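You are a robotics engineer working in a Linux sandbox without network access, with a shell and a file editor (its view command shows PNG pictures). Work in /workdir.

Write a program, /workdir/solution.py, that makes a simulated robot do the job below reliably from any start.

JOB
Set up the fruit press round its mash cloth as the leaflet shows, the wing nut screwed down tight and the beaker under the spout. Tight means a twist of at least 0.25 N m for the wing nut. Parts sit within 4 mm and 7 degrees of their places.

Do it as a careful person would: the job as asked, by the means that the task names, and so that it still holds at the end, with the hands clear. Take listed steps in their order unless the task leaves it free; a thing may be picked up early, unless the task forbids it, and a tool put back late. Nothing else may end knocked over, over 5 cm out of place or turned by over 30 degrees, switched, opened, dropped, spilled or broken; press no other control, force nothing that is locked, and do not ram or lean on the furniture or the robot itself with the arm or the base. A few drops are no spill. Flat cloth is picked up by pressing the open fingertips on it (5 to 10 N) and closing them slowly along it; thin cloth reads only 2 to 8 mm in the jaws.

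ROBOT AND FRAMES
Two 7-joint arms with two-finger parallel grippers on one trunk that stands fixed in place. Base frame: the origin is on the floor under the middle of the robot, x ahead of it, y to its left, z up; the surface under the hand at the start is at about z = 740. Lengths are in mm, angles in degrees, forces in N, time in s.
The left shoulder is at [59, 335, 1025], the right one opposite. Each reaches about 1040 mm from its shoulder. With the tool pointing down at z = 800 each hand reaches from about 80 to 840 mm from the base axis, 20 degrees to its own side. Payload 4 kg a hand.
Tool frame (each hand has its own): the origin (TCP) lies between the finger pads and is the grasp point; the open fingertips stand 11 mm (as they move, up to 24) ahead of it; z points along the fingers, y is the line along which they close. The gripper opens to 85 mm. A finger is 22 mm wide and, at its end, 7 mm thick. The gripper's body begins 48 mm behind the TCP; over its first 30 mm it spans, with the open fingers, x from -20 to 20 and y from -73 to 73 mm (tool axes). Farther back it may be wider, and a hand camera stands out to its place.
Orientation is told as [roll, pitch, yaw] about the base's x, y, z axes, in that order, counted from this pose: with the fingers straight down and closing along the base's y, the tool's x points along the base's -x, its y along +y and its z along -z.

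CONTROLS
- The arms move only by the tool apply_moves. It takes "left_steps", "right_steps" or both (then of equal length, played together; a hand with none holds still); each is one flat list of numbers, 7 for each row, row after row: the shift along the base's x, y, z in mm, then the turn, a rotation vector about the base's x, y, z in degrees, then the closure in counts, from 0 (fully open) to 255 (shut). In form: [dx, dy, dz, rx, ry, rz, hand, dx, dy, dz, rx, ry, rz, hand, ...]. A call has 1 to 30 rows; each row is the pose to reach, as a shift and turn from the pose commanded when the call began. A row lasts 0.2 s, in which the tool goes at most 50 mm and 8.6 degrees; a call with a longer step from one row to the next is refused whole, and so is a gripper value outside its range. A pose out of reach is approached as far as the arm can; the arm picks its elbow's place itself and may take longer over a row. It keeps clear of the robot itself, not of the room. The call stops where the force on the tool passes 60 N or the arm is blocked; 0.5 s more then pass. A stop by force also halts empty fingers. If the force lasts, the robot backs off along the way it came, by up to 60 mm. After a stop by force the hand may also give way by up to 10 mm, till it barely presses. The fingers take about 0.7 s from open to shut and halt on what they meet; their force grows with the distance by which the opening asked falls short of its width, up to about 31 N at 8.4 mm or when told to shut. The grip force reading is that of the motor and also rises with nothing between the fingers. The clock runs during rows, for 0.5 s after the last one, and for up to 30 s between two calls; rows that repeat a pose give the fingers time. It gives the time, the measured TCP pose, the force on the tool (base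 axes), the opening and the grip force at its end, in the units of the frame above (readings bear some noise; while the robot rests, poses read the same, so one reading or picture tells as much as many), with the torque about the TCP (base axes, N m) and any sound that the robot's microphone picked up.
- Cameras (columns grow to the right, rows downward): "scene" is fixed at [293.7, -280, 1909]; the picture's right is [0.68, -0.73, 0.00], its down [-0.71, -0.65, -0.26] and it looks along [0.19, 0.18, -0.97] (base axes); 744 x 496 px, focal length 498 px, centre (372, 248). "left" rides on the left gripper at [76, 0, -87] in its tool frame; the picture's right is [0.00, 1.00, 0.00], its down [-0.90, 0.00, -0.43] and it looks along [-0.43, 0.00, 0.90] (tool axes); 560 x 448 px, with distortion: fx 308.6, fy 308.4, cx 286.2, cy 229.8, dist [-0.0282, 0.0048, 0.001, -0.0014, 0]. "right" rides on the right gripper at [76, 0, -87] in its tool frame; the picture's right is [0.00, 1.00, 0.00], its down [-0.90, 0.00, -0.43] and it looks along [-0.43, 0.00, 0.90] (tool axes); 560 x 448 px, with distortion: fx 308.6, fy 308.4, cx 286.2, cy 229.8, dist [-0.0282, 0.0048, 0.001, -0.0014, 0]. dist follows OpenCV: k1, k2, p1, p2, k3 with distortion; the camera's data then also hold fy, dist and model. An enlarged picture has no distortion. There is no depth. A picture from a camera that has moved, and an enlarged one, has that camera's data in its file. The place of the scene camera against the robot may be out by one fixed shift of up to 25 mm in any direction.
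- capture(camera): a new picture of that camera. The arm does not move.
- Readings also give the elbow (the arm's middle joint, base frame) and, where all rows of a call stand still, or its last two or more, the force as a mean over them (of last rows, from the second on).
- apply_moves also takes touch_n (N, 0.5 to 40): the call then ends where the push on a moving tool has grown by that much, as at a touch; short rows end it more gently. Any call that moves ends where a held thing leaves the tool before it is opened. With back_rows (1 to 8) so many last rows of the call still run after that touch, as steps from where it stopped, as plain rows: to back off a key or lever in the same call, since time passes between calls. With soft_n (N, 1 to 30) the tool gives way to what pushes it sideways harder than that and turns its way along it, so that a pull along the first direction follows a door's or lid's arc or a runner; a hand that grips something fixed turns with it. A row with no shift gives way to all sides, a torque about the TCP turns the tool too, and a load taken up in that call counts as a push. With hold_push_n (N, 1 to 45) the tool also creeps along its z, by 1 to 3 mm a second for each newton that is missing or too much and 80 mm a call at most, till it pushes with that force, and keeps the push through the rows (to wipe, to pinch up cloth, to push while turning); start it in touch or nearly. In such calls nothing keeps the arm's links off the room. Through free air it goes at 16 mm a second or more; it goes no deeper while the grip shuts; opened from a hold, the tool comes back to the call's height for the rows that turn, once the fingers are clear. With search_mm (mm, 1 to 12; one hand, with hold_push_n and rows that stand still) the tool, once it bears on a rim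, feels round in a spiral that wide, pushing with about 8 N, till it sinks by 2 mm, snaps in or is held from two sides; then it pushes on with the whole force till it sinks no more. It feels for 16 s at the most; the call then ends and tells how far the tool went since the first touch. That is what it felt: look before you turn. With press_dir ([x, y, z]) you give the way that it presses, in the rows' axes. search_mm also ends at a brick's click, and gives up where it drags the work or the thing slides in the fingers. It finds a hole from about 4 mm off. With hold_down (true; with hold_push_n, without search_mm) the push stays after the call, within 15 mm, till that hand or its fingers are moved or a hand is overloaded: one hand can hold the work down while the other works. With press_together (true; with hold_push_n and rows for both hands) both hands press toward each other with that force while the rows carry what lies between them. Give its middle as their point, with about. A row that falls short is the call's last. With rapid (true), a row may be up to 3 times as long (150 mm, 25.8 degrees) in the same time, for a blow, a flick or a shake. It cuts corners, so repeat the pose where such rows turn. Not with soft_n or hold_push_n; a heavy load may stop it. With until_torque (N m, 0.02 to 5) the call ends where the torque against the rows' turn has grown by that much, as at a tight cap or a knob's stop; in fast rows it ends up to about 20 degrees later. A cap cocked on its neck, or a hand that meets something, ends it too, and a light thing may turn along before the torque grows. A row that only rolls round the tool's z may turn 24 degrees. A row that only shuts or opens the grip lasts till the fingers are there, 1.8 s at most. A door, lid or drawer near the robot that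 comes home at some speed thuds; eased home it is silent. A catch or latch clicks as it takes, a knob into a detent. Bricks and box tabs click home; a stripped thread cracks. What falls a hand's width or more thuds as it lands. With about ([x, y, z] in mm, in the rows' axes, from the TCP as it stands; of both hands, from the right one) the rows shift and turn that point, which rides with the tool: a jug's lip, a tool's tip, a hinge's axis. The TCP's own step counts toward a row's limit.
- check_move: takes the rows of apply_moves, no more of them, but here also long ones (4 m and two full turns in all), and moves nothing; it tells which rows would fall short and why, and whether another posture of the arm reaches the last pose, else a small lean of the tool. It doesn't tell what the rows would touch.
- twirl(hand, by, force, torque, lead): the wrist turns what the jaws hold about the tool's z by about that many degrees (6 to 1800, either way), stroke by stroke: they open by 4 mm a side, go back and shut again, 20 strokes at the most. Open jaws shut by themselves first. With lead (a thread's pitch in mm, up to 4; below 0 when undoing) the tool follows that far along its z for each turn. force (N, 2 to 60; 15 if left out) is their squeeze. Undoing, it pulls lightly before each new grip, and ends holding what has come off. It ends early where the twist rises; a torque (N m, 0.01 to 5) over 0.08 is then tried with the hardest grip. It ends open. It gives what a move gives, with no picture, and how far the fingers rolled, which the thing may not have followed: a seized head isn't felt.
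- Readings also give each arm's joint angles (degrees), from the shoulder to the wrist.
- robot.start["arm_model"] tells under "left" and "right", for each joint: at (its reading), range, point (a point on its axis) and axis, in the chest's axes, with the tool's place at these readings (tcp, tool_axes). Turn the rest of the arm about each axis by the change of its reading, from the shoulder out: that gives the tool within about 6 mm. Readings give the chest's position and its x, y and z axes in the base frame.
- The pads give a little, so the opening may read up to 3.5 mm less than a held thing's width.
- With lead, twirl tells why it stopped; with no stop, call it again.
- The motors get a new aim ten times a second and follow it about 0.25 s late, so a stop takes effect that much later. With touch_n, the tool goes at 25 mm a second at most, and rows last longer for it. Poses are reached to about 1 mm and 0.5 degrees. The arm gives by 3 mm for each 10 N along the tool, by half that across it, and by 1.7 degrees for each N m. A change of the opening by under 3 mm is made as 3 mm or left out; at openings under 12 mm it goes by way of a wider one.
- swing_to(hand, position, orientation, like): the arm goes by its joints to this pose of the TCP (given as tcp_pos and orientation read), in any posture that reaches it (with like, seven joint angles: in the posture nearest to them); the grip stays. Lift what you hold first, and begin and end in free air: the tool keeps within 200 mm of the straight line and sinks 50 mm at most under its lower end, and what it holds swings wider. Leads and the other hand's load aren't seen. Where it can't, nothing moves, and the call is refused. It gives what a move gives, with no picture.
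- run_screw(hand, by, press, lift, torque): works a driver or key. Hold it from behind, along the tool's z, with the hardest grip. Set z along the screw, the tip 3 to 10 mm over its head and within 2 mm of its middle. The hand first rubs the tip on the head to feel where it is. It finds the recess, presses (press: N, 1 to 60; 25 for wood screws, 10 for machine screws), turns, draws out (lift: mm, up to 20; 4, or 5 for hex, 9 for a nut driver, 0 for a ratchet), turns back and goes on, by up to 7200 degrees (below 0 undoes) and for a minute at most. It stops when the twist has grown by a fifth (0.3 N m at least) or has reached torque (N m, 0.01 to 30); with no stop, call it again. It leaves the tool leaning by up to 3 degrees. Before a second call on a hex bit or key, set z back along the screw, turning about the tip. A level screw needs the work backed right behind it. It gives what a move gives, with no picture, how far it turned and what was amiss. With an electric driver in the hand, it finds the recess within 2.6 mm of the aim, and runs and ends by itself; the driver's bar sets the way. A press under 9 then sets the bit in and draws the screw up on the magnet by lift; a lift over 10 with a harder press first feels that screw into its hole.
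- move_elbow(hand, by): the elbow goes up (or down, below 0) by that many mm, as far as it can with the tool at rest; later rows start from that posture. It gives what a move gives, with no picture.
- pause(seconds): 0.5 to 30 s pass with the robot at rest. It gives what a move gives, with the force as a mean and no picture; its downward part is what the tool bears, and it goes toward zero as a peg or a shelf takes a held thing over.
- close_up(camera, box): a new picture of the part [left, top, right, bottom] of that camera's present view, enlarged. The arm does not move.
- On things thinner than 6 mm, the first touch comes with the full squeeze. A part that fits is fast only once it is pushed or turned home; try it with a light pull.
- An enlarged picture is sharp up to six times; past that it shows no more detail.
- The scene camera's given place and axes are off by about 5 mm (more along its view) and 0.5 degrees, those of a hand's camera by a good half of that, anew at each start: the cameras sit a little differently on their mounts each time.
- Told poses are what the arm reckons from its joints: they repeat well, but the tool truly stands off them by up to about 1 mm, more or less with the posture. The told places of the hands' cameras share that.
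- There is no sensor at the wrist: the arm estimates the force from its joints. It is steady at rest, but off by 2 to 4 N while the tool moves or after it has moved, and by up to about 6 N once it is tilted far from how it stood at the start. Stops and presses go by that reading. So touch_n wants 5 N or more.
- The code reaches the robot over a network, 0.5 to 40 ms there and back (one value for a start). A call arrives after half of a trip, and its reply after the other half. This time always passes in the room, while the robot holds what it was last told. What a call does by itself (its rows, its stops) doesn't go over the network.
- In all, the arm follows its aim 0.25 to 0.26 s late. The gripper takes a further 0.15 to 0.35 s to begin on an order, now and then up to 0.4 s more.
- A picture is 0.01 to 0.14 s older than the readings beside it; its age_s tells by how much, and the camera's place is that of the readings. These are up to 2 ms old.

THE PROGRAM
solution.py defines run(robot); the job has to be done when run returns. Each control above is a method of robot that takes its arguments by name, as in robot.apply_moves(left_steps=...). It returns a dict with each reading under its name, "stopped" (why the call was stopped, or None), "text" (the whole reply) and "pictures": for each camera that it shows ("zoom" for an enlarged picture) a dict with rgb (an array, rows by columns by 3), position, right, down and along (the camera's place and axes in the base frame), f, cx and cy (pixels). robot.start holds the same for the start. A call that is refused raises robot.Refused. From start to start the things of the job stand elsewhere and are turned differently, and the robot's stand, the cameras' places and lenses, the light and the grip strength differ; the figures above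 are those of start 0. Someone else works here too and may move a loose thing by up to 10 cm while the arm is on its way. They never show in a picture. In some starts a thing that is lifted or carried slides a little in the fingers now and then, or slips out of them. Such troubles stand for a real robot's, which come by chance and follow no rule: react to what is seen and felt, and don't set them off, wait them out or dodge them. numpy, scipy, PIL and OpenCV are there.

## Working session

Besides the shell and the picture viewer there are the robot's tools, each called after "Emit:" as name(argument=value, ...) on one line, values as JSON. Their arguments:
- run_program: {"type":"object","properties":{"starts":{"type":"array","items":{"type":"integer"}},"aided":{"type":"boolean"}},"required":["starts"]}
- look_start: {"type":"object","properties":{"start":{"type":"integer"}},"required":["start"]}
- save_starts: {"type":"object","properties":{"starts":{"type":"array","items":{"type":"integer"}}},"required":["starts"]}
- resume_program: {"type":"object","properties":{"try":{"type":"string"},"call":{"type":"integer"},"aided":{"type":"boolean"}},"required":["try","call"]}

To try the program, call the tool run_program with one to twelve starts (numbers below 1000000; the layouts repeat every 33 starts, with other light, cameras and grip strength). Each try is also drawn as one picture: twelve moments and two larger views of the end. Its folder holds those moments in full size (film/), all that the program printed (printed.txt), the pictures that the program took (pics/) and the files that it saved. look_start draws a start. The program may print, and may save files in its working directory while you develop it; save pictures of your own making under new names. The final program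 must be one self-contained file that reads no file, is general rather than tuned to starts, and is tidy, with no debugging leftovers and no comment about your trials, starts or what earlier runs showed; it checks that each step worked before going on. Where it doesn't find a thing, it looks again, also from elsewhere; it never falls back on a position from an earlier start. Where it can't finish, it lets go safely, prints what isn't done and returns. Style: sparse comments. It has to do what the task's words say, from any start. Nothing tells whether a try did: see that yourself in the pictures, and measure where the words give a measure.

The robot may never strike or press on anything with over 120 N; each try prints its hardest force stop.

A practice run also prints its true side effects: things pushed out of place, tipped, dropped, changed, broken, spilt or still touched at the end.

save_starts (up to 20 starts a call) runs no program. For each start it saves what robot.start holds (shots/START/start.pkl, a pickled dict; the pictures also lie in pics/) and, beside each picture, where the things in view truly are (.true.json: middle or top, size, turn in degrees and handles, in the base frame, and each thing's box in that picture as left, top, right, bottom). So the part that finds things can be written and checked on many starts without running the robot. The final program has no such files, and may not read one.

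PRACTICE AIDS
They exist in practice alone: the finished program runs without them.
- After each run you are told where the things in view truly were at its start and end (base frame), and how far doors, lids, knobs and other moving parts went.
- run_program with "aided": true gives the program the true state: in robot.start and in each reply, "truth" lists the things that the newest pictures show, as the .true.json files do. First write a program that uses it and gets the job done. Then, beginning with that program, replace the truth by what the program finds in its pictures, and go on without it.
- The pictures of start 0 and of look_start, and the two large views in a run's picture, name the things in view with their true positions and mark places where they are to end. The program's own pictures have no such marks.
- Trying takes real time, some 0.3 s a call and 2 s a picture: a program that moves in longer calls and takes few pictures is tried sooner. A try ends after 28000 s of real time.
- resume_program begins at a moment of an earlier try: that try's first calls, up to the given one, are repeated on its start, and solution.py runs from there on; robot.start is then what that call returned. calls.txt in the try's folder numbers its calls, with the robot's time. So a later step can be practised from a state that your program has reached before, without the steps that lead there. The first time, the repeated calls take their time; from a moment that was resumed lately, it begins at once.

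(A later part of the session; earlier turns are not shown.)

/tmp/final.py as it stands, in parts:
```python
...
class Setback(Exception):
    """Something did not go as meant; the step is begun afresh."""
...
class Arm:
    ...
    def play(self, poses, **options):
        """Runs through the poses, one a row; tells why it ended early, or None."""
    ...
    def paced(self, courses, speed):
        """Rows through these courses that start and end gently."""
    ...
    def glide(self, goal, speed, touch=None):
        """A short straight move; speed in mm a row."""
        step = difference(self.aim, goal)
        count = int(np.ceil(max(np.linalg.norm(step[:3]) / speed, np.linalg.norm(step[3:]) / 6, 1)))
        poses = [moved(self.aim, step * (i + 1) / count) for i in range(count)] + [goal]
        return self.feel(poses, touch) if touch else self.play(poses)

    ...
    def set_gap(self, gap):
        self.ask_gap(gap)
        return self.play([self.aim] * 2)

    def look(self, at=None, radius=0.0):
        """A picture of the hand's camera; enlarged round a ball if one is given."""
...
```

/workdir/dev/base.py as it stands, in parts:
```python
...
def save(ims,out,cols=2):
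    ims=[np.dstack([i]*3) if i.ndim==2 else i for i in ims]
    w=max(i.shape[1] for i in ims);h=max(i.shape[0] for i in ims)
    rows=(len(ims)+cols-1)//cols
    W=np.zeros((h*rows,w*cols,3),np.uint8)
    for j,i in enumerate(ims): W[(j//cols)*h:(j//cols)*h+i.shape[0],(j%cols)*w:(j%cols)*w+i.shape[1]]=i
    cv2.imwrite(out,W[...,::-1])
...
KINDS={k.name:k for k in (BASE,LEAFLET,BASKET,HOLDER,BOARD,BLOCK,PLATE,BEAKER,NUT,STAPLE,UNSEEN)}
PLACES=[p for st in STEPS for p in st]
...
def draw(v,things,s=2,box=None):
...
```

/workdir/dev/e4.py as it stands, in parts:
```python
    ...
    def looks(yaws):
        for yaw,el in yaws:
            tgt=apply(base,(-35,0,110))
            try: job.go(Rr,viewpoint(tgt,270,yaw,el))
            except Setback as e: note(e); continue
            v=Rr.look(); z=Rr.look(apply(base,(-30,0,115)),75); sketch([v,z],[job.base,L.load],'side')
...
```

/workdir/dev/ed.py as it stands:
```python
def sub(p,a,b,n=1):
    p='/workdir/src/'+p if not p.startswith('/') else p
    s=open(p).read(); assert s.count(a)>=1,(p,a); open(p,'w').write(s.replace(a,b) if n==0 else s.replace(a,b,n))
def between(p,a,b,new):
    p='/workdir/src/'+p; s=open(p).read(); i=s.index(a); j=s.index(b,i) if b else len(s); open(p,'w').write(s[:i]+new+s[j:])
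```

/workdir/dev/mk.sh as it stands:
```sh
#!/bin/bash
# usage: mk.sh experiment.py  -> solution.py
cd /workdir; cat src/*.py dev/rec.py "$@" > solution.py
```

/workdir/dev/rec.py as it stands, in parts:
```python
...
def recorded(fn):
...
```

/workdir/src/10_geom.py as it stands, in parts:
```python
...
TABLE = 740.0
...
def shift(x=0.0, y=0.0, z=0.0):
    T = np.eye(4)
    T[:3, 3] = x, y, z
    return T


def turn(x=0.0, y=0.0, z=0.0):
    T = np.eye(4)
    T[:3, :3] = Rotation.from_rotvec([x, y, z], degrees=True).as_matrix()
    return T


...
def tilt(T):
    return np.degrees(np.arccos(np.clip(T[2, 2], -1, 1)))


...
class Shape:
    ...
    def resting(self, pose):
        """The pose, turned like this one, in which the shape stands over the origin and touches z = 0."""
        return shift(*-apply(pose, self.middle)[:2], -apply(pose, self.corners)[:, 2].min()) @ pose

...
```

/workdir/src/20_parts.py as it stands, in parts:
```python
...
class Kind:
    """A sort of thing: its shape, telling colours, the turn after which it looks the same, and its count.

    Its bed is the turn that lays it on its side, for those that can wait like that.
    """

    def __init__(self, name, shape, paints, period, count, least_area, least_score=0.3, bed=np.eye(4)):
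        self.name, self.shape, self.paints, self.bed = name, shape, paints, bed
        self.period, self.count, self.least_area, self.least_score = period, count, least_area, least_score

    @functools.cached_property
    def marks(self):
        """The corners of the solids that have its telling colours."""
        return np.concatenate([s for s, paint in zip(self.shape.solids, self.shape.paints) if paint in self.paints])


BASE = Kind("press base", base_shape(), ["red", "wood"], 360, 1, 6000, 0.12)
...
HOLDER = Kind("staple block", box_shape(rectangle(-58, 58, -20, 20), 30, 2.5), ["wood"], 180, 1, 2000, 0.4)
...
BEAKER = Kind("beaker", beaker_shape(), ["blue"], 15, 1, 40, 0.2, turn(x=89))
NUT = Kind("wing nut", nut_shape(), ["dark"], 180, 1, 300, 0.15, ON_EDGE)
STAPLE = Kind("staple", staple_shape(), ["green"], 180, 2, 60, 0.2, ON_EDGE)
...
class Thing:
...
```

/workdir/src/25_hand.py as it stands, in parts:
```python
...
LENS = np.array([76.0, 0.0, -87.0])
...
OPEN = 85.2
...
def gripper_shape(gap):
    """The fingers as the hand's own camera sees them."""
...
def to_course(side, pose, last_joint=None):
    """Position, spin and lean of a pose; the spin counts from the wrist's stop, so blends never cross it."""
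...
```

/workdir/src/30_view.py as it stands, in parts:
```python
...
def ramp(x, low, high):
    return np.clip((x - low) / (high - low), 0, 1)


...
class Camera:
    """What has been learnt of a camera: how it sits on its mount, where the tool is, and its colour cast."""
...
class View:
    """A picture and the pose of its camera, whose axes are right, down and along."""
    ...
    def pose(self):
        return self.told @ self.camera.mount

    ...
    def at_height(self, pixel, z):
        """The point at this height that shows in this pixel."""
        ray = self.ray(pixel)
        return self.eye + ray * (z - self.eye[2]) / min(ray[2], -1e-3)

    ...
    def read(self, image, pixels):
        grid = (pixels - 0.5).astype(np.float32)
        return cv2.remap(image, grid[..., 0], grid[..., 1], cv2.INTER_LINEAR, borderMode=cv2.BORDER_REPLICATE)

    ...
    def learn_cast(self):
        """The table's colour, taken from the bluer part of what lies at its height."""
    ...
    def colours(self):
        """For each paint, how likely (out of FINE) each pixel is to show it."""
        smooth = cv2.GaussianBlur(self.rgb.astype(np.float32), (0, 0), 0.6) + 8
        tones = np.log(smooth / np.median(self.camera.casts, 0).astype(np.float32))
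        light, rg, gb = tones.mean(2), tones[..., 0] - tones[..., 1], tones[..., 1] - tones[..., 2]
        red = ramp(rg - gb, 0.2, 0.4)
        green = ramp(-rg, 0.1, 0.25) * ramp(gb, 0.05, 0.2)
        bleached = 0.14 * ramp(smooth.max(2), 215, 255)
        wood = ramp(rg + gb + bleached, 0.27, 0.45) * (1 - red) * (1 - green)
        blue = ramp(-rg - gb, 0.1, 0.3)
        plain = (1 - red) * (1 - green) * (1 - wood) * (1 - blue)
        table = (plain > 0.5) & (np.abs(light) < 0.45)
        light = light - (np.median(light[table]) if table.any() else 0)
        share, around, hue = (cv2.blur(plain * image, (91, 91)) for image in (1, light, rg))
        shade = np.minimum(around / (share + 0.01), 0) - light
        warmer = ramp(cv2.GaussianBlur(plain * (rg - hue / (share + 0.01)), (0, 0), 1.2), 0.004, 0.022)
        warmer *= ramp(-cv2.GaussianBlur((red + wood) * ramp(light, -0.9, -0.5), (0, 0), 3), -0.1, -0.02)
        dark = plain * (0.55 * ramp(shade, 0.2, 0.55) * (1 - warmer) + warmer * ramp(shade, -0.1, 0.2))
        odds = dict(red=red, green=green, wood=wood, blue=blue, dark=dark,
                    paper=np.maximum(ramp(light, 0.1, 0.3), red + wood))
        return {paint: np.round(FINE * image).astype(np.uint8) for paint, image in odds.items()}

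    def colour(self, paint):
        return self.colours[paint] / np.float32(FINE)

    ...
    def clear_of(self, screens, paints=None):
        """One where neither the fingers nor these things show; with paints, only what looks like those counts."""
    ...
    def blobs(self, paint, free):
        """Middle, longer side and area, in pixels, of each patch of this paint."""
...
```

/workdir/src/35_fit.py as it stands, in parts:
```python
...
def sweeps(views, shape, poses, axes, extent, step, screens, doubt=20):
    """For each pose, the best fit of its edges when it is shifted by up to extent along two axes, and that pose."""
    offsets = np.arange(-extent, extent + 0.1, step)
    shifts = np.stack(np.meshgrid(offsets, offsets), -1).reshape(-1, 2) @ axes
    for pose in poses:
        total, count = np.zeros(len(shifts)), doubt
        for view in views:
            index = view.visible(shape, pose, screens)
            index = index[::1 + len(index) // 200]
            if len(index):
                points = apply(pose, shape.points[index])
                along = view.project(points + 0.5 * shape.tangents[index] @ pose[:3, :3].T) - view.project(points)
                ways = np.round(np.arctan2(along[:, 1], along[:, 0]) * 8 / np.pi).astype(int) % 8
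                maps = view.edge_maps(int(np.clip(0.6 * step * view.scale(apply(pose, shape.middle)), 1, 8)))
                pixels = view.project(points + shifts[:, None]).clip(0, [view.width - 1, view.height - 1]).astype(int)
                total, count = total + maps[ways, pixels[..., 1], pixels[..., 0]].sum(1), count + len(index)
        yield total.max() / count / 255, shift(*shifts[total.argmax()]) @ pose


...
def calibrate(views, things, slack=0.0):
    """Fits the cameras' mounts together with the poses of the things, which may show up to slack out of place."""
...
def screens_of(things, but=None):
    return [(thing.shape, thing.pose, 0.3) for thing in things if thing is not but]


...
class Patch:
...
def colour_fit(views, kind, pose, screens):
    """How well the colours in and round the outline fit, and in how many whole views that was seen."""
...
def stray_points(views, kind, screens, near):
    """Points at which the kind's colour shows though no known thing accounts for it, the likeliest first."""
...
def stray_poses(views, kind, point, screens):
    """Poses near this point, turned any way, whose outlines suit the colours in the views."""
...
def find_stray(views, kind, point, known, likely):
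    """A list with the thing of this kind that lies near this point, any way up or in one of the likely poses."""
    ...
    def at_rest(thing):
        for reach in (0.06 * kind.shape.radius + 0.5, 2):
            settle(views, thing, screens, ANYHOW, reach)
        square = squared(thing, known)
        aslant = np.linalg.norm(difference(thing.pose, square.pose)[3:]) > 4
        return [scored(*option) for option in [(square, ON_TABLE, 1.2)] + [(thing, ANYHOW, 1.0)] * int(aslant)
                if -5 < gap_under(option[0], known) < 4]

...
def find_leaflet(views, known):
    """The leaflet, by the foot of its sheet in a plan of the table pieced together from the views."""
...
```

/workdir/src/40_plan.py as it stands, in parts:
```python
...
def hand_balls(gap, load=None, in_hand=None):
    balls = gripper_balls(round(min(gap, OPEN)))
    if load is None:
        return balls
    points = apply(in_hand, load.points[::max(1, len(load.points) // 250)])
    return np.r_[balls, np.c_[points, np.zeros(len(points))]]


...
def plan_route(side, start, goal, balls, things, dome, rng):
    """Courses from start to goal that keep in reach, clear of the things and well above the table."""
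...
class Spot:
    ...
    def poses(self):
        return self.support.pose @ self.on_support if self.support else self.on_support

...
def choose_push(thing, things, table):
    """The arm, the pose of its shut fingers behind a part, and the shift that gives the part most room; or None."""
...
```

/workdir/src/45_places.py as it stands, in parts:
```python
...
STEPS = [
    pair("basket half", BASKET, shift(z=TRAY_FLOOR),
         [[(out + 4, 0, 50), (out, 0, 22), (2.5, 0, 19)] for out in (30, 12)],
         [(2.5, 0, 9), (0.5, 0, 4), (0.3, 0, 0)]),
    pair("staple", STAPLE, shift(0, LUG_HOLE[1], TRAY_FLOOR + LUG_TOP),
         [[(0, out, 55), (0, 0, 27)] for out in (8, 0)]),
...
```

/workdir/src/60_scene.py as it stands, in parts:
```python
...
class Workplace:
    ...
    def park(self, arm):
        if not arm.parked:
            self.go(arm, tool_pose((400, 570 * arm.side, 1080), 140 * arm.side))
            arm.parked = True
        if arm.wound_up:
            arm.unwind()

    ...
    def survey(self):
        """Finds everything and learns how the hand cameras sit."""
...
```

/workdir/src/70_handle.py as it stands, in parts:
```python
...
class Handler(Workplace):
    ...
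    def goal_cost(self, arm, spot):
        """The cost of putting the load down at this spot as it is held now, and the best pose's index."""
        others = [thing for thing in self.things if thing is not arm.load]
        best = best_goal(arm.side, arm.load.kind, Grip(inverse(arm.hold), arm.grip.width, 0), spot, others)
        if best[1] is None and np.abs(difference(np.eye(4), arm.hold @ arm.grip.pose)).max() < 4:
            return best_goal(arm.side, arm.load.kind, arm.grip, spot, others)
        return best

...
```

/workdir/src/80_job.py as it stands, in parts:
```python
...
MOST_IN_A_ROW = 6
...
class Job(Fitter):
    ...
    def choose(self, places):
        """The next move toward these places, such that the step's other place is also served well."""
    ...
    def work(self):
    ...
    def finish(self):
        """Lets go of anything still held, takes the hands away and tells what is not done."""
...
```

View /tmp/o.png

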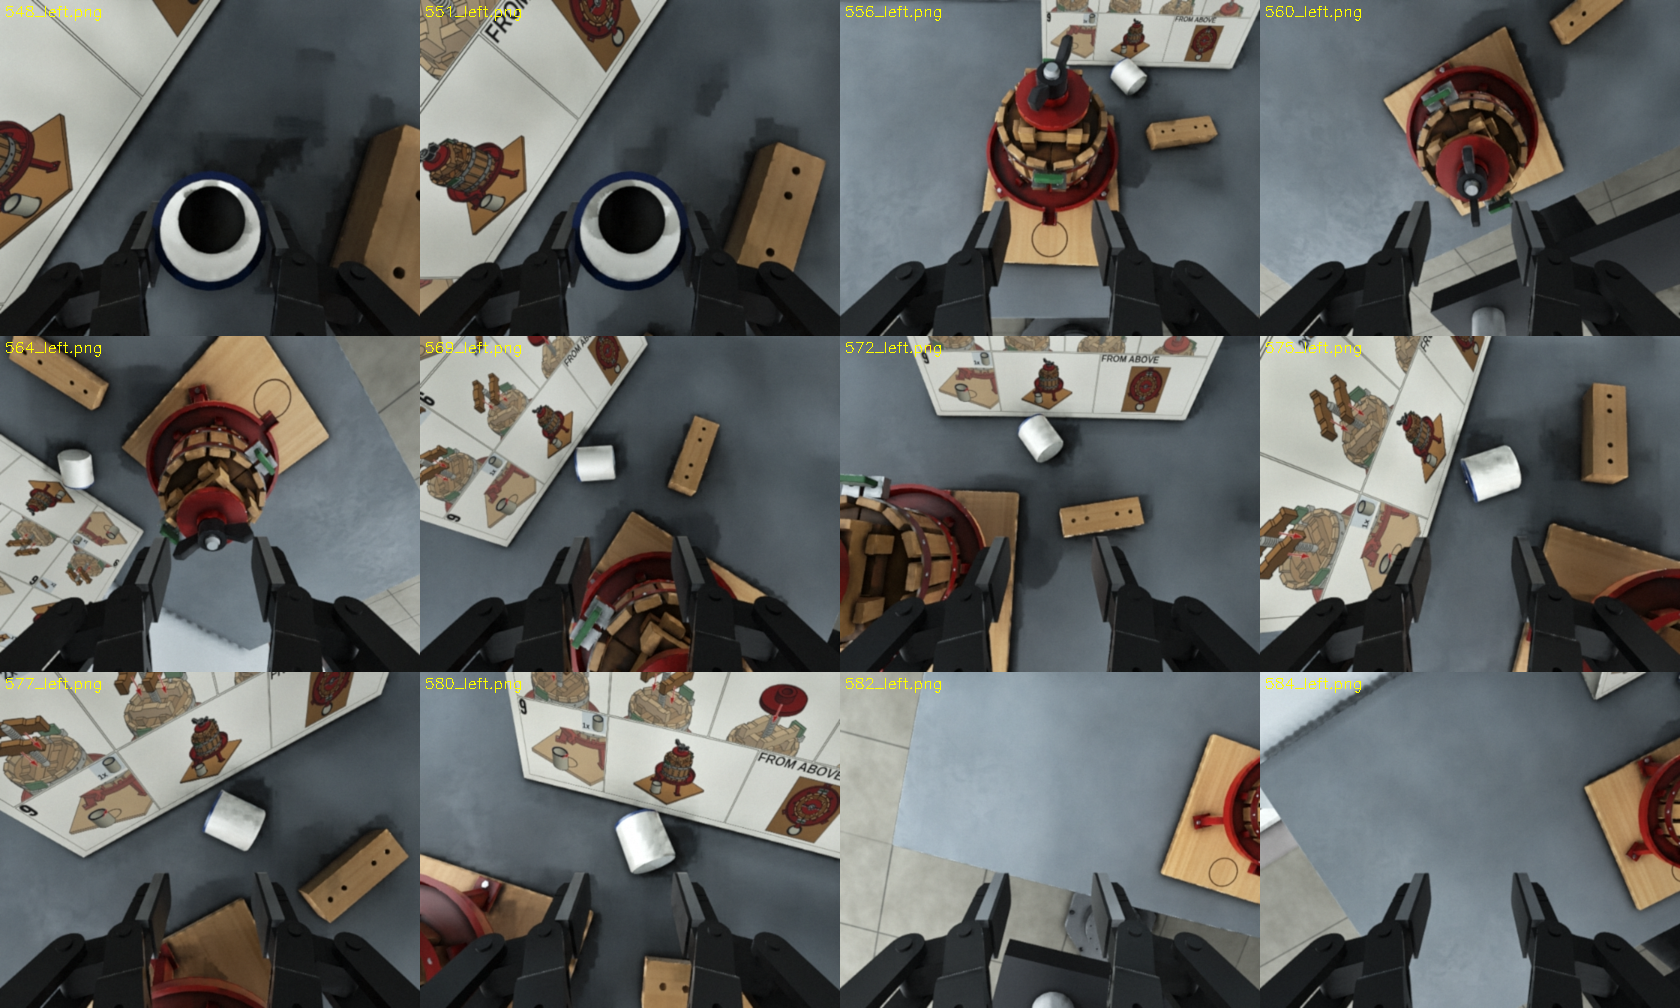

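```bash
cd /workdir && grep -n "colour_fit\|stray_points\|stray_poses\|\.paints\|\.marks" src/*.py | cut -c1-170; grep -l "FOUND beaker" runs/*/notes.txt | while read f; do echo $f $(grep "FOUND beaker" $f | head -3 | cut -c1-70); done; cat dev/e10.py; cat dev/rec.py | head -70
```

```text
src/10_geom.py:92:        self.rows, self.solids, self.paints = [], [], []
src/10_geom.py:120:        self.paints.append(paint)
src/20_parts.py:145:        self.name, self.shape, self.paints, self.bed = name, shape, paints, bed
src/20_parts.py:151:        return np.concatenate([s for s, paint in zip(self.shape.solids, self.shape.paints) if paint in self.paints])
src/30_view.py:199:                                           for paint in shape.paints])
src/35_fit.py:149:        self.maps = {paint: cut(view.colour(paint) * free) for paint in kind.paints}
src/35_fit.py:152:        inks = [1 + (self.kind.paints.index(p) + 1 if p in self.kind.paints else 0) for p in self.kind.shape.paints]
src/35_fit.py:158:        return [(canvas == k + 2).astype(np.float32) for k in range(len(self.kind.paints))], ring
src/35_fit.py:165:                    for paint, mask in zip(self.kind.paints, masks)) / area
src/35_fit.py:181:def colour_fit(views, kind, pose, screens):
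src/35_fit.py:184:    marks = apply(pose, 0.8 * kind.marks + 0.2 * kind.marks.mean(0))
src/35_fit.py:188:            free = view.clear_of(in_front) * view.clear_of(screens, kind.paints)
src/35_fit.py:193:                inside = sum((mask * patch.maps[paint]).sum() for paint, mask in zip(kind.paints, masks)) / shown
src/35_fit.py:207:    for pixel, length, area in view.blobs(kind.paints[0], free):
src/35_fit.py:221:    colours, shown = colour_fit(views, thing.kind, thing.pose, screens)
src/35_fit.py:255:def stray_points(views, kind, screens, near):
src/35_fit.py:259:        for pixel, _, area in view.blobs(kind.paints[0], view.clear_of(screens, kind.paints)):
src/35_fit.py:285:def stray_poses(views, kind, point, screens):
src/35_fit.py:287:    patches = [Patch(view, kind, view.clear_of(screens, kind.paints), view.project(point), view.scale(point),
src/35_fit.py:318:    pivot = shift(*apply(thing.pose, thing.kind.marks.mean(0)))
src/35_fit.py:343:    options += [option for pose in stray_poses(whole, kind, point, screens) for option in at_rest(Thing(kind, pose))]
src/60_scene.py:153:        return colour_fit(whole, thing.kind, thing.pose, screens_of(self.solid_things, thing))
src/60_scene.py:180:        for point in stray_points(views, kind, screens, near)[:3]:
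src/60_scene.py:187:            points = [other for other in stray_points(whole, kind, screens, point)
runs/029_start15/notes.txt [352] FOUND beaker [ 448.11 -223.03 766.28] 23 t0 [589] FOUND beaker [ 448.18 -223.02 766.27] -17 t0
runs/029_start5/notes.txt [607] FOUND beaker [ 490.98 -429.45 767.17] 61 t89 [645] FOUND beaker [429.73 135.61 764.63] 3 t0
runs/030_start12/notes.txt [808] FOUND beaker [ 484.8 -287.72 765.62] -124 t90
runs/030_start3/notes.txt [584] FOUND beaker [864.15 -62.42 766.28] -161 t0
runs/031_start14/notes.txt [727] FOUND beaker [ 662.36 -331.81 766.39] -177 t0
runs/031_start17/notes.txt [659] FOUND beaker [ 485.93 -206.09 766.42] -160 t0
MOST_TRIES=90; MOST_SECONDS=4500; MOST_IN_A_ROW=4
P_DROP,P_MOVE,P_PRESS=0.3,0.4,0.1
class Dropper(Job):
    fates={}
    def fate(self,places):
        key=(places[0].name,len(places))
        if key not in self.fates:
            rng=self.dice; u=rng.uniform(); w=0.5 if places[0].kind is BLOCK else 1.4 if len(STEPS[[p[0].name for p in STEPS].index(key[0])])==1 else 1
            self.fates[key]='drop' if u<w*P_DROP else 'move' if u<w*(P_DROP+P_MOVE) else 'press' if u<w*(P_DROP+P_MOVE+P_PRESS) else None
        return key
    def fake(self,group,lo=25,hi=100):
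        for _ in range(200):
            a=self.dice.uniform(0,7); S=shift(*(self.dice.uniform(lo,hi)*np.array([np.cos(a),np.sin(a)])))
            if all(o.shape.distance(apply(inverse(o.pose)@S@t.pose,t.shape.points)).min()>8 for t in group for o in self.things if o not in group) and 380<(S@group[0].pose)[0,3]<770:
                for t in group: t.pose=S@t.pose
                note(f"TEST MOVE {group[0].kind.name} by {S[:2,3]} from {(inverse(S)@group[0].pose)[:2,3]}"); return
    def choose(self,places):
        self.key=key=self.fate(places); f=self.fates[key]
        if f=='press': self.fates[key]=None; self.fake(self.assembly)
        move=super().choose(places)
        if f=='move':
            self.fates[key]=None; t=move.thing
            if not t.place: self.fake(self.of_kind(HOLDER)+[s for s in self.of_kind(STAPLE) if not s.place] if t.kind is STAPLE else [t])
            move=super().choose(places)
        return move
    def drop(self,arm):
        self.fates[self.key]=None
        arm.set_gap(min(arm.grip.width+(12 if arm.load.kind is BASKET else 7),OPEN)); arm.set_gap(0)
        note(f"TEST DROP {arm.load.kind.name} at {(arm.pose@arm.hold)[:3,3]}")
        raise Setback('test drop')
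    def lift(self,arm,spot):
        if self.fates[self.key]=='drop' and True:
            arm.glide(raised(arm.aim,self.dice.uniform(15,70)),5); self.drop(arm)
        super().lift(arm,spot)
    def put(self,arm,spot):
        if self.fates[self.key]=='drop':
            index=self.goal_cost(arm,spot)[1]
            pose=shift(*spot.way_in[0])@spot.poses[index]@inverse(arm.hold)
            route=plan_route(arm.side,arm.course,to_course(arm.side,pose),hand_balls(arm.gap,arm.load.shape,arm.hold),[t for t in self.things if t is not arm.load],None,self.rng)
            rows=arm.paced(route,32)
            way=np.cumsum([np.linalg.norm(difference(a,b)[:3]) for a,b in zip([arm.aim]+rows,rows)])
            off=[not self.on_press(Thing(arm.load.kind,r@arm.hold)) for r in rows]
            n=max(1,min(np.searchsorted(way,self.dice.uniform(5,200)),off.index(False)-2 if False in off else 99))
            arm.play(rows[:n]); self.drop(arm)
        return super().put(arm,spot)
def exp(robot):
    job=Dropper(robot); job.dice=np.random.default_rng(int(abs(job.rig.arms[0].pose[0,3]*1000))+SALT)
    if 'STATE' not in globals(): job.survey()
    job.work(); job.finish()
SALT=2
run=recorded(exp)
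import pickle, time, traceback, os, base64, zlib, sys
class Recorder:
    def __init__(s, robot):
        s._r=robot; s.start=robot.start; s.Refused=robot.Refused; s.t0=time.time(); s.n=0; s.put(('start',{},robot.start,0))
    def __getattr__(s, name):
        def f(**kw):
            s.n+=1
            try: r=getattr(s._r,name)(**kw)
            except s.Refused as e:
                s.put((name,kw,('refused',str(e)),time.time()-s.t0)); raise
            s.put((name,kw,r,time.time()-s.t0)); return r
        return f
    def put(s,e):
        name,kw,r,t=e
        if isinstance(r,dict) and r.get('pictures'):
            r=dict(r); P=r['pictures']={k:dict(v) for k,v in r['pictures'].items()}
            for k,v in P.items():
                f=f'p_{s.n}_{k}.png'; cv2.imwrite(f,np.asarray(v['rgb'])); v['rgb']=f
        with open('log.pkl','ab') as f: pickle.dump((name,kw,r,t),f)
KINDS={k.name:k for k in (BASE,LEAFLET,BASKET,HOLDER,BOARD,BLOCK,PLATE,BEAKER,NUT,STAPLE,UNSEEN)}
PLACES=[p for st in STEPS for p in st]
DEV={'job':None,'marks':{},'rec':None}
def state_of(job):
    T=job.things
    arms={a.name:dict(closure=a.closure,aim=a.aim,hold=a.hold,parked=a.parked,load=T.index(a.load) if a.load in T else None,
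        grip=a.grip and (a.grip.pose,a.grip.width,a.grip.cost),camera=dict(a.camera.__dict__)) for a in job.rig.arms}
    return pickle.dumps(dict(things=[(t.kind.name,t.pose,PLACES.index(t.place) if t.place else None) for t in T],arms=arms,table=job.table,readings={k:v for k,v in job.rig.readings.items() if k!='pictures'}))
def restore(job,blob):
    st=pickle.loads(blob); job.things=[]
    for n,T,p in st['things']:
        t=Thing(KINDS[n],T); t.place=None if p is None else PLACES[p]; job.things.append(t)
    job.rig.readings=st['readings']; job.table=st['table']
    for a in job.rig.arms:
        d=dict(st['arms'][a.name]); a.camera.__dict__.update(d.pop('camera')); l=d.pop('load'); g=d.pop('grip')
        a.__dict__.update(d); a.load=None if l is None else job.things[l]; a.grip=g and Grip(*g)
def _note(*a):
    with open('notes.txt','a') as f: print(f"[{DEV['rec'].n}]",*a,file=f)
def _mark(name):
    if DEV['job'] is not None:
        DEV['marks'][DEV['rec'].n]=(name,state_of(DEV['job'])); _note('MARK',name); pickle.dump(DEV['marks'],open('marks.pkl','wb'))
def _sketch(views,things,name):
    for j,v in enumerate(views):
        s=1.5; im=cv2.resize(v.rgb,None,fx=s,fy=s,interpolation=cv2.INTER_CUBIC)
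        for k,t in enumerate(things):
            idx=v.visible(t.shape,t.pose,screens_of(things,t))
            for q in v.project(apply(t.pose,t.shape.points[idx]))*s-0.5:
                cv2.circle(im,(int(q[0]*16),int(q[1]*16)),12,(255,255,0) if k==len(things)-1 else (0,255,255),-1,cv2.LINE_AA,4)
        cv2.imwrite(f"sk_{DEV['rec'].n:03d}_{name}{j}.jpg",im[...,::-1],[1,88])
def recorded(fn):
    def run(robot):
        global note,mark,sketch
        r=DEV['rec']=Recorder(robot); r.n=globals().get('FIRST_CALL',0); note,mark,sketch=_note,_mark,_sketch
        init=Workplace.__init__
        def spy(self,robot):
            if 'STATE' in globals(): robot.start=dict(pickle.loads(zlib.decompress(base64.b64decode(STATE)))['readings'])
            init(self,robot); DEV['job']=self
            if 'STATE' in globals(): restore(self,zlib.decompress(base64.b64decode(STATE)))
        Workplace.__init__=spy
        try: fn(r)
        except Exception: traceback.print_exc(file=sys.stdout); _note(traceback.format_exc())
        finally:
    return run
```

```bash
cd /workdir && cat > /tmp/ed2.py <<'E'
exec(open('/workdir/dev/ed.py').read())
sub('20_parts.py','"steel"','"bright"',0)
sub('20_parts.py','"white"','"bright"',0)
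sub('20_parts.py','''    Its bed is the turn that lays it on its side, for those that can wait like that.
''','''    Its bed is the turn that lays it on its side, for those that can wait like that.
    Its looks are itself and, if other colours tell it when it has toppled, a like kind with those.
''')
sub('20_parts.py','''self.name, self.shape, self.paints, self.bed = name, shape, paints, bed
''','''self.name, self.shape, self.paints, self.bed, self.looks = name, shape, paints, bed, [self]
''')
sub('20_parts.py','''NUT = Kind(''','''BEAKER.looks.append(Kind("toppled beaker", BEAKER.shape, ["bright"], 15, 1, 1800))
NUT = Kind(''')
sub('30_view.py','''blue=blue, dark=dark,
''','''blue=blue, dark=dark, bright=plain * ramp(light, 0.1, 0.3),
''')
sub('35_fit.py','''def colour_fit(views, kind, pose, screens):
    """How well the colours in and round the outline fit, and in how many whole views that was seen."""
''','''def colour_fit(views, thing, screens):
    """How well the colours in and round the outline fit, and in how many whole views that was seen."""
    fits = [look_fit(views, look, thing.pose, screens) for look in thing.kind.looks[:1 + thing.toppled]]
    return max(fits, key=lambda fit: fit[0] * min(fit[1], 0.5))


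def look_fit(views, kind, pose, screens):
''')
sub('35_fit.py','colour_fit(views, thing.kind, thing.pose, screens)','colour_fit(views, thing, screens)')
sub('60_scene.py','colour_fit(whole, thing.kind, thing.pose, screens_of','colour_fit(whole, thing, screens_of')
sub('35_fit.py','''    for view in views:
        for pixel, _, area in view.blobs(kind.paints[0], view.clear_of(screens, kind.paints)):
            low = view.at_height(pixel, TABLE + 10)
            if 0.5 * kind.least_area <''','''    for view, look in itertools.product(views, kind.looks):
        for pixel, _, area in view.blobs(look.paints[0], view.clear_of(screens, look.paints)):
            low = view.at_height(pixel, TABLE + 10)
            if 0.5 * look.least_area <''')
sub('35_fit.py','''    options += [option for pose in stray_poses(whole, kind, point, screens) for option in at_rest(Thing(kind, pose))]
''','''    options += [option for look in kind.looks for pose in stray_poses(whole, look, point, screens)
                for option in at_rest(Thing(kind, pose))]
''')
E
python /tmp/ed2.py; grep -n '"bright"' src/*.py | cut -c1-140
cat > dev/t_beaker.py <<'E'
exec(open('/workdir/dev/base.py').read())
lines=[]
def note(*a): lines.append(' '.join(map(str,a)))
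D='/workdir/runs/055_start138/pics/'
cams={c:Camera() for c in('left','right')}
def view(n):
    f=glob.glob(D+f'{n:03d}_*.png')[0]; p=json.load(open(f[:-3]+'json')); p['rgb']=cv2.imread(f)[...,::-1].copy()
    c=f.split('_')[-1][:-4]; v=View(p,cams[c]); L=shift(*LENS); L[:3,:3]=np.array([[0,1,0],[-0.9026,0,-0.4305],[-0.4305,0,0.9026]]).T
    v.tool=v.told@inverse(L); v.screens=[(gripper_shape(62),v.tool,3.)]; return v
V=[view(n) for n in (556,560,564,569,572)]; C=[view(n) for n in (575,577,580)]
for v in V+C: v.learn_cast()
base=Thing(BASE,shift(545,83,740)@turn(z=-92)@shift(0,27.5)); things=[base,Thing(HOLDER,shift(639,-161,740)@turn(z=-81))]
for st in STEPS[:-1]:
    for p in st: t=Thing(p.kind,base.pose@p.pose); t.place=p; things.append(t)
calibrate(V+C,things[:2],6)
things+=find_leaflet(V+C,things); print(len(things),lines)
pts=stray_points(V,BEAKER,screens_of(things),np.array([735,-111,800])); print(pts[:4])
pts=stray_points(C,BEAKER,screens_of(things),pts[0]); print(pts[:4])
t0=time.time(); F=find_stray(C,BEAKER,pts[0],things,[]); print(time.time()-t0); print('\n'.join(lines))
print(F[0].middle,tilt(F[0].pose),F[0].pose[:3,2])
save([draw(v,F,1.5) for v in C]+[(v.colour('bright')*255).astype(np.uint8) for v in C],'/tmp/o.png',3)
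pickle.dump([(t.kind.name,t.pose) for t in things+F],open('/tmp/138.pkl','wb'))
E
python dev/t_beaker.py
```

```text
src/20_parts.py:27:    shape.prism(arc(6.9, count=24), CLOTH_TOP, SPINDLE_TOP - 3, paint="bright", edges="s")
src/20_parts.py:28:    shape.prism(arc(5.2, count=16), SPINDLE_TOP - 3, SPINDLE_TOP + 0.4, paint="bright", edges="t")
src/20_parts.py:40:            shape.prism([0.98 * a, a, b, 0.98 * b], z0, z1, paint="bright", edges="")
src/20_parts.py:51:    shape.prism(rectangle(-8, 8, -11.5, 7.9), -10.8, 0, T, "bright")
src/20_parts.py:108:        shape.prism(arc(2.0, count=16, centre=(x, 0)), -22, 0, paint="bright", edges="sb")
src/20_parts.py:121:    shape.prism(arc(25), 0, 3, paint="bright", edges="")
src/20_parts.py:124:        shape.prism([22 * a, 25 * a, 25 * b, 22 * b], 3, 49.8, paint="bright", edges="")
src/20_parts.py:163:BEAKER.looks.append(Kind("toppled beaker", BEAKER.shape, ["bright"], 15, 1, 1800))
15 ['  leaflet [ 812. -106.] -1 1070 e0.81']
[array([762.49, -71.31, 758.36]), array([823.63,  14.91, 750.  ]), array([848.27, 214.89, 750.  ]), array([747.95,  -0.61, 826.27])]
[array([759.14, -71.56, 767.4 ]), array([757.99,   2.36, 968.33]), array([795.46, 158.96, 750.  ])]
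13.930592775344849
  leaflet [ 812. -106.] -1 1070 e0.81
  beaker [797. -74. 787.] 56 t90 e0.16 c0.00 n0.0
  beaker [796. -75. 790.] 54 t92 e0.19 c0.00 n0.0
  beaker [797. -81. 778.] 166 t90 e0.20 c0.13 n0.5
  beaker [798. -79. 774.] 166 t66 e0.21 c0.21 n0.5
  beaker [794. -76. 786.] 133 t90 e0.19 c-0.03 n0.0
  beaker [794. -80. 782.] 122 t90 e0.17 c-0.03 n0.0
  beaker [804. -90. 793.] 11 t0 e0.18 c-0.04 n0.2
  beaker [801. -74. 777.] 176 t90 e0.14 c0.01 n0.5
  beaker [801. -74. 779.] 176 t85 e0.14 c-0.00 n0.5
  beaker [760. -72. 766.] 124 t90 e0.68 c0.95 n3.0
  beaker [760. -72. 765.] 124 t92 e0.75 c0.95 n3.0
  beaker [759. -73. 766.] -56 t90 e0.60 c0.92 n3.0
  beaker [759. -72. 768.] -56 t91 e0.62 c0.92 n3.0
  beaker [758. -71. 773.] -173 t18 e0.29 c-0.00 n2.8
  beaker [754. -74. 773.] 3 t159 e0.37 c0.74 n3.0
  beaker [760. -70. 773.] 135 t62 e0.35 c0.84 n3.0
  beaker [758. -76. 766.] 37 t90 e0.23 c0.68 n3.0
  beaker [759. -70. 774.] -51 t126 e0.42 c0.81 n2.9
  beaker [760. -72. 766.] -56 t90 e0.58 c0.91 n3.0
  beaker [761. -71. 764.] -52 t99 e0.53 c0.87 n3.0
  beaker [760. -72. 766.] 124 t90 e0.68 c0.95 n3.0
  beaker [760. -72. 766.] 124 t90 e0.68 c0.95 n3.0
  beaker [759. -73. 766.] -56 t90 e0.60 c0.92 n3.0
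  beaker [759. -73. 766.] -56 t90 e0.60 c0.92 n3.0
[760.06 -71.78 765.5 ] 91.80770637371715 [ 0.83  0.56 -0.03]
```

```bash
cd /workdir && sed -i 's/BEAKER.shape, \["bright"\], 15/BEAKER.shape, ["bright", "blue"], 15/' src/20_parts.py && python dev/t_beaker.py | tail -9; cat > /tmp/p.py <<'E'
exec(open('/workdir/dev/base.py').read())
things=[Thing(KINDS[n],T) for n,T in pickle.load(open('/tmp/138.pkl','rb'))]
for t,p in zip(things[2:],PLACES[:-1]): t.place=p
job=Job.__new__(Job); job.things=things; job.rng=np.random.default_rng(0)
job.table=np.array([[340,-420],[820,640]]); job.arms={1:type('A',(),{'parked':0}),-1:type('A',(),{'parked':1})}
b=things[-1]
job.push_out=lambda t: print('push',choose_push(t,things,job.table))
for name,pose in (('as is',b.pose),('upside down',shift(700,-300,TABLE)@b.shape.resting(turn(x=180))),('upside down 2',shift(450,300,TABLE)@b.shape.resting(turn(x=180)))):
    b.pose=pose; t0=time.time()
    try:
        m=job.choose(STEPS[-1]); print(name,m.cost,m.side,m.grip.width,180-tilt(m.source@m.grip.pose),'goal tilt',tilt(m.spot.poses[0]),m.spot.place,time.time()-t0)
    except Setback as e: print(name,e,time.time()-t0)
E
python /tmp/p.py
cat > dev/e15.py <<'E'
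MOST_SECONDS=2000; MOST_IN_A_ROW=4
STEPS[:]=STEPS[-1:]
class Tester(Job):
    drops=0
    def square_staples(self,views): pass
    def put(self,arm,spot):
        if spot.place and self.drops:
            self.drops-=1
            index=self.goal_cost(arm,spot)[1]
            pose=shift(*spot.way_in[0])@spot.poses[index]@inverse(arm.hold)
            route=plan_route(arm.side,arm.course,to_course(arm.side,pose),hand_balls(arm.gap,arm.load.shape,arm.hold),[t for t in self.things if t is not arm.load],self.base.pose[:2,3],self.rng)
            self.park(self.arms[-arm.side])
            rows=arm.paced(route,32); arm.play(rows[:self.dice.integers(1,max(2,len(rows)*2//3))])
            if self.dice.uniform()<0.7: arm.glide(arm.aim@turn(y=self.dice.choice([-20,20])),8)
            arm.set_gap(min(arm.grip.width+9,OPEN)); arm.set_gap(0)
            note(f"TEST DROP {arm.load.kind.name} at {(arm.pose@arm.hold)[:3,3]}")
            raise Setback('test drop')
        return super().put(arm,spot)
def exp(robot):
    job=Tester(robot); job.dice=np.random.default_rng(int(abs(job.rig.arms[0].pose[0,3]*1000))+1); job.drops=3
    if 'STATE' not in globals(): job.survey()
    job.work(); job.finish()
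run=recorded(exp)
E
dev/mk.sh dev/e15.py
```

```text
  beaker [760. -72. 762.] -56 t91 e0.59 c0.82 n3.0
  beaker [755. -74. 775.] -128 t161 e0.37 c0.67 n2.9
  beaker [760. -72. 766.] 124 t90 e0.68 c0.91 n2.9
  beaker [760. -72. 765.] 123 t92 e0.74 c0.93 n3.0
  beaker [760. -72. 766.] 124 t90 e0.68 c0.91 n2.9
  beaker [760. -72. 765.] 124 t92 e0.74 c0.93 n3.0
  beaker [760. -72. 766.] 124 t90 e0.68 c0.91 n2.9
  beaker [760. -72. 766.] 124 t90 e0.68 c0.91 n2.9
[760.04 -71.78 765.4 ] 91.81732349764488 [ 0.83  0.56 -0.03]
as is 0.5693282312385208 -1 50 20.214078008859644 goal tilt 91.81732349764488 None 26.85758900642395
upside down 3.4667096613705413 -1 50 67.99999999999997 goal tilt 89.00000000000001 None 28.158684253692627
upside down 2 3.7031069919497197 1 50 43.99999999999997 goal tilt 89.00000000000001 None 28.236468076705933
```

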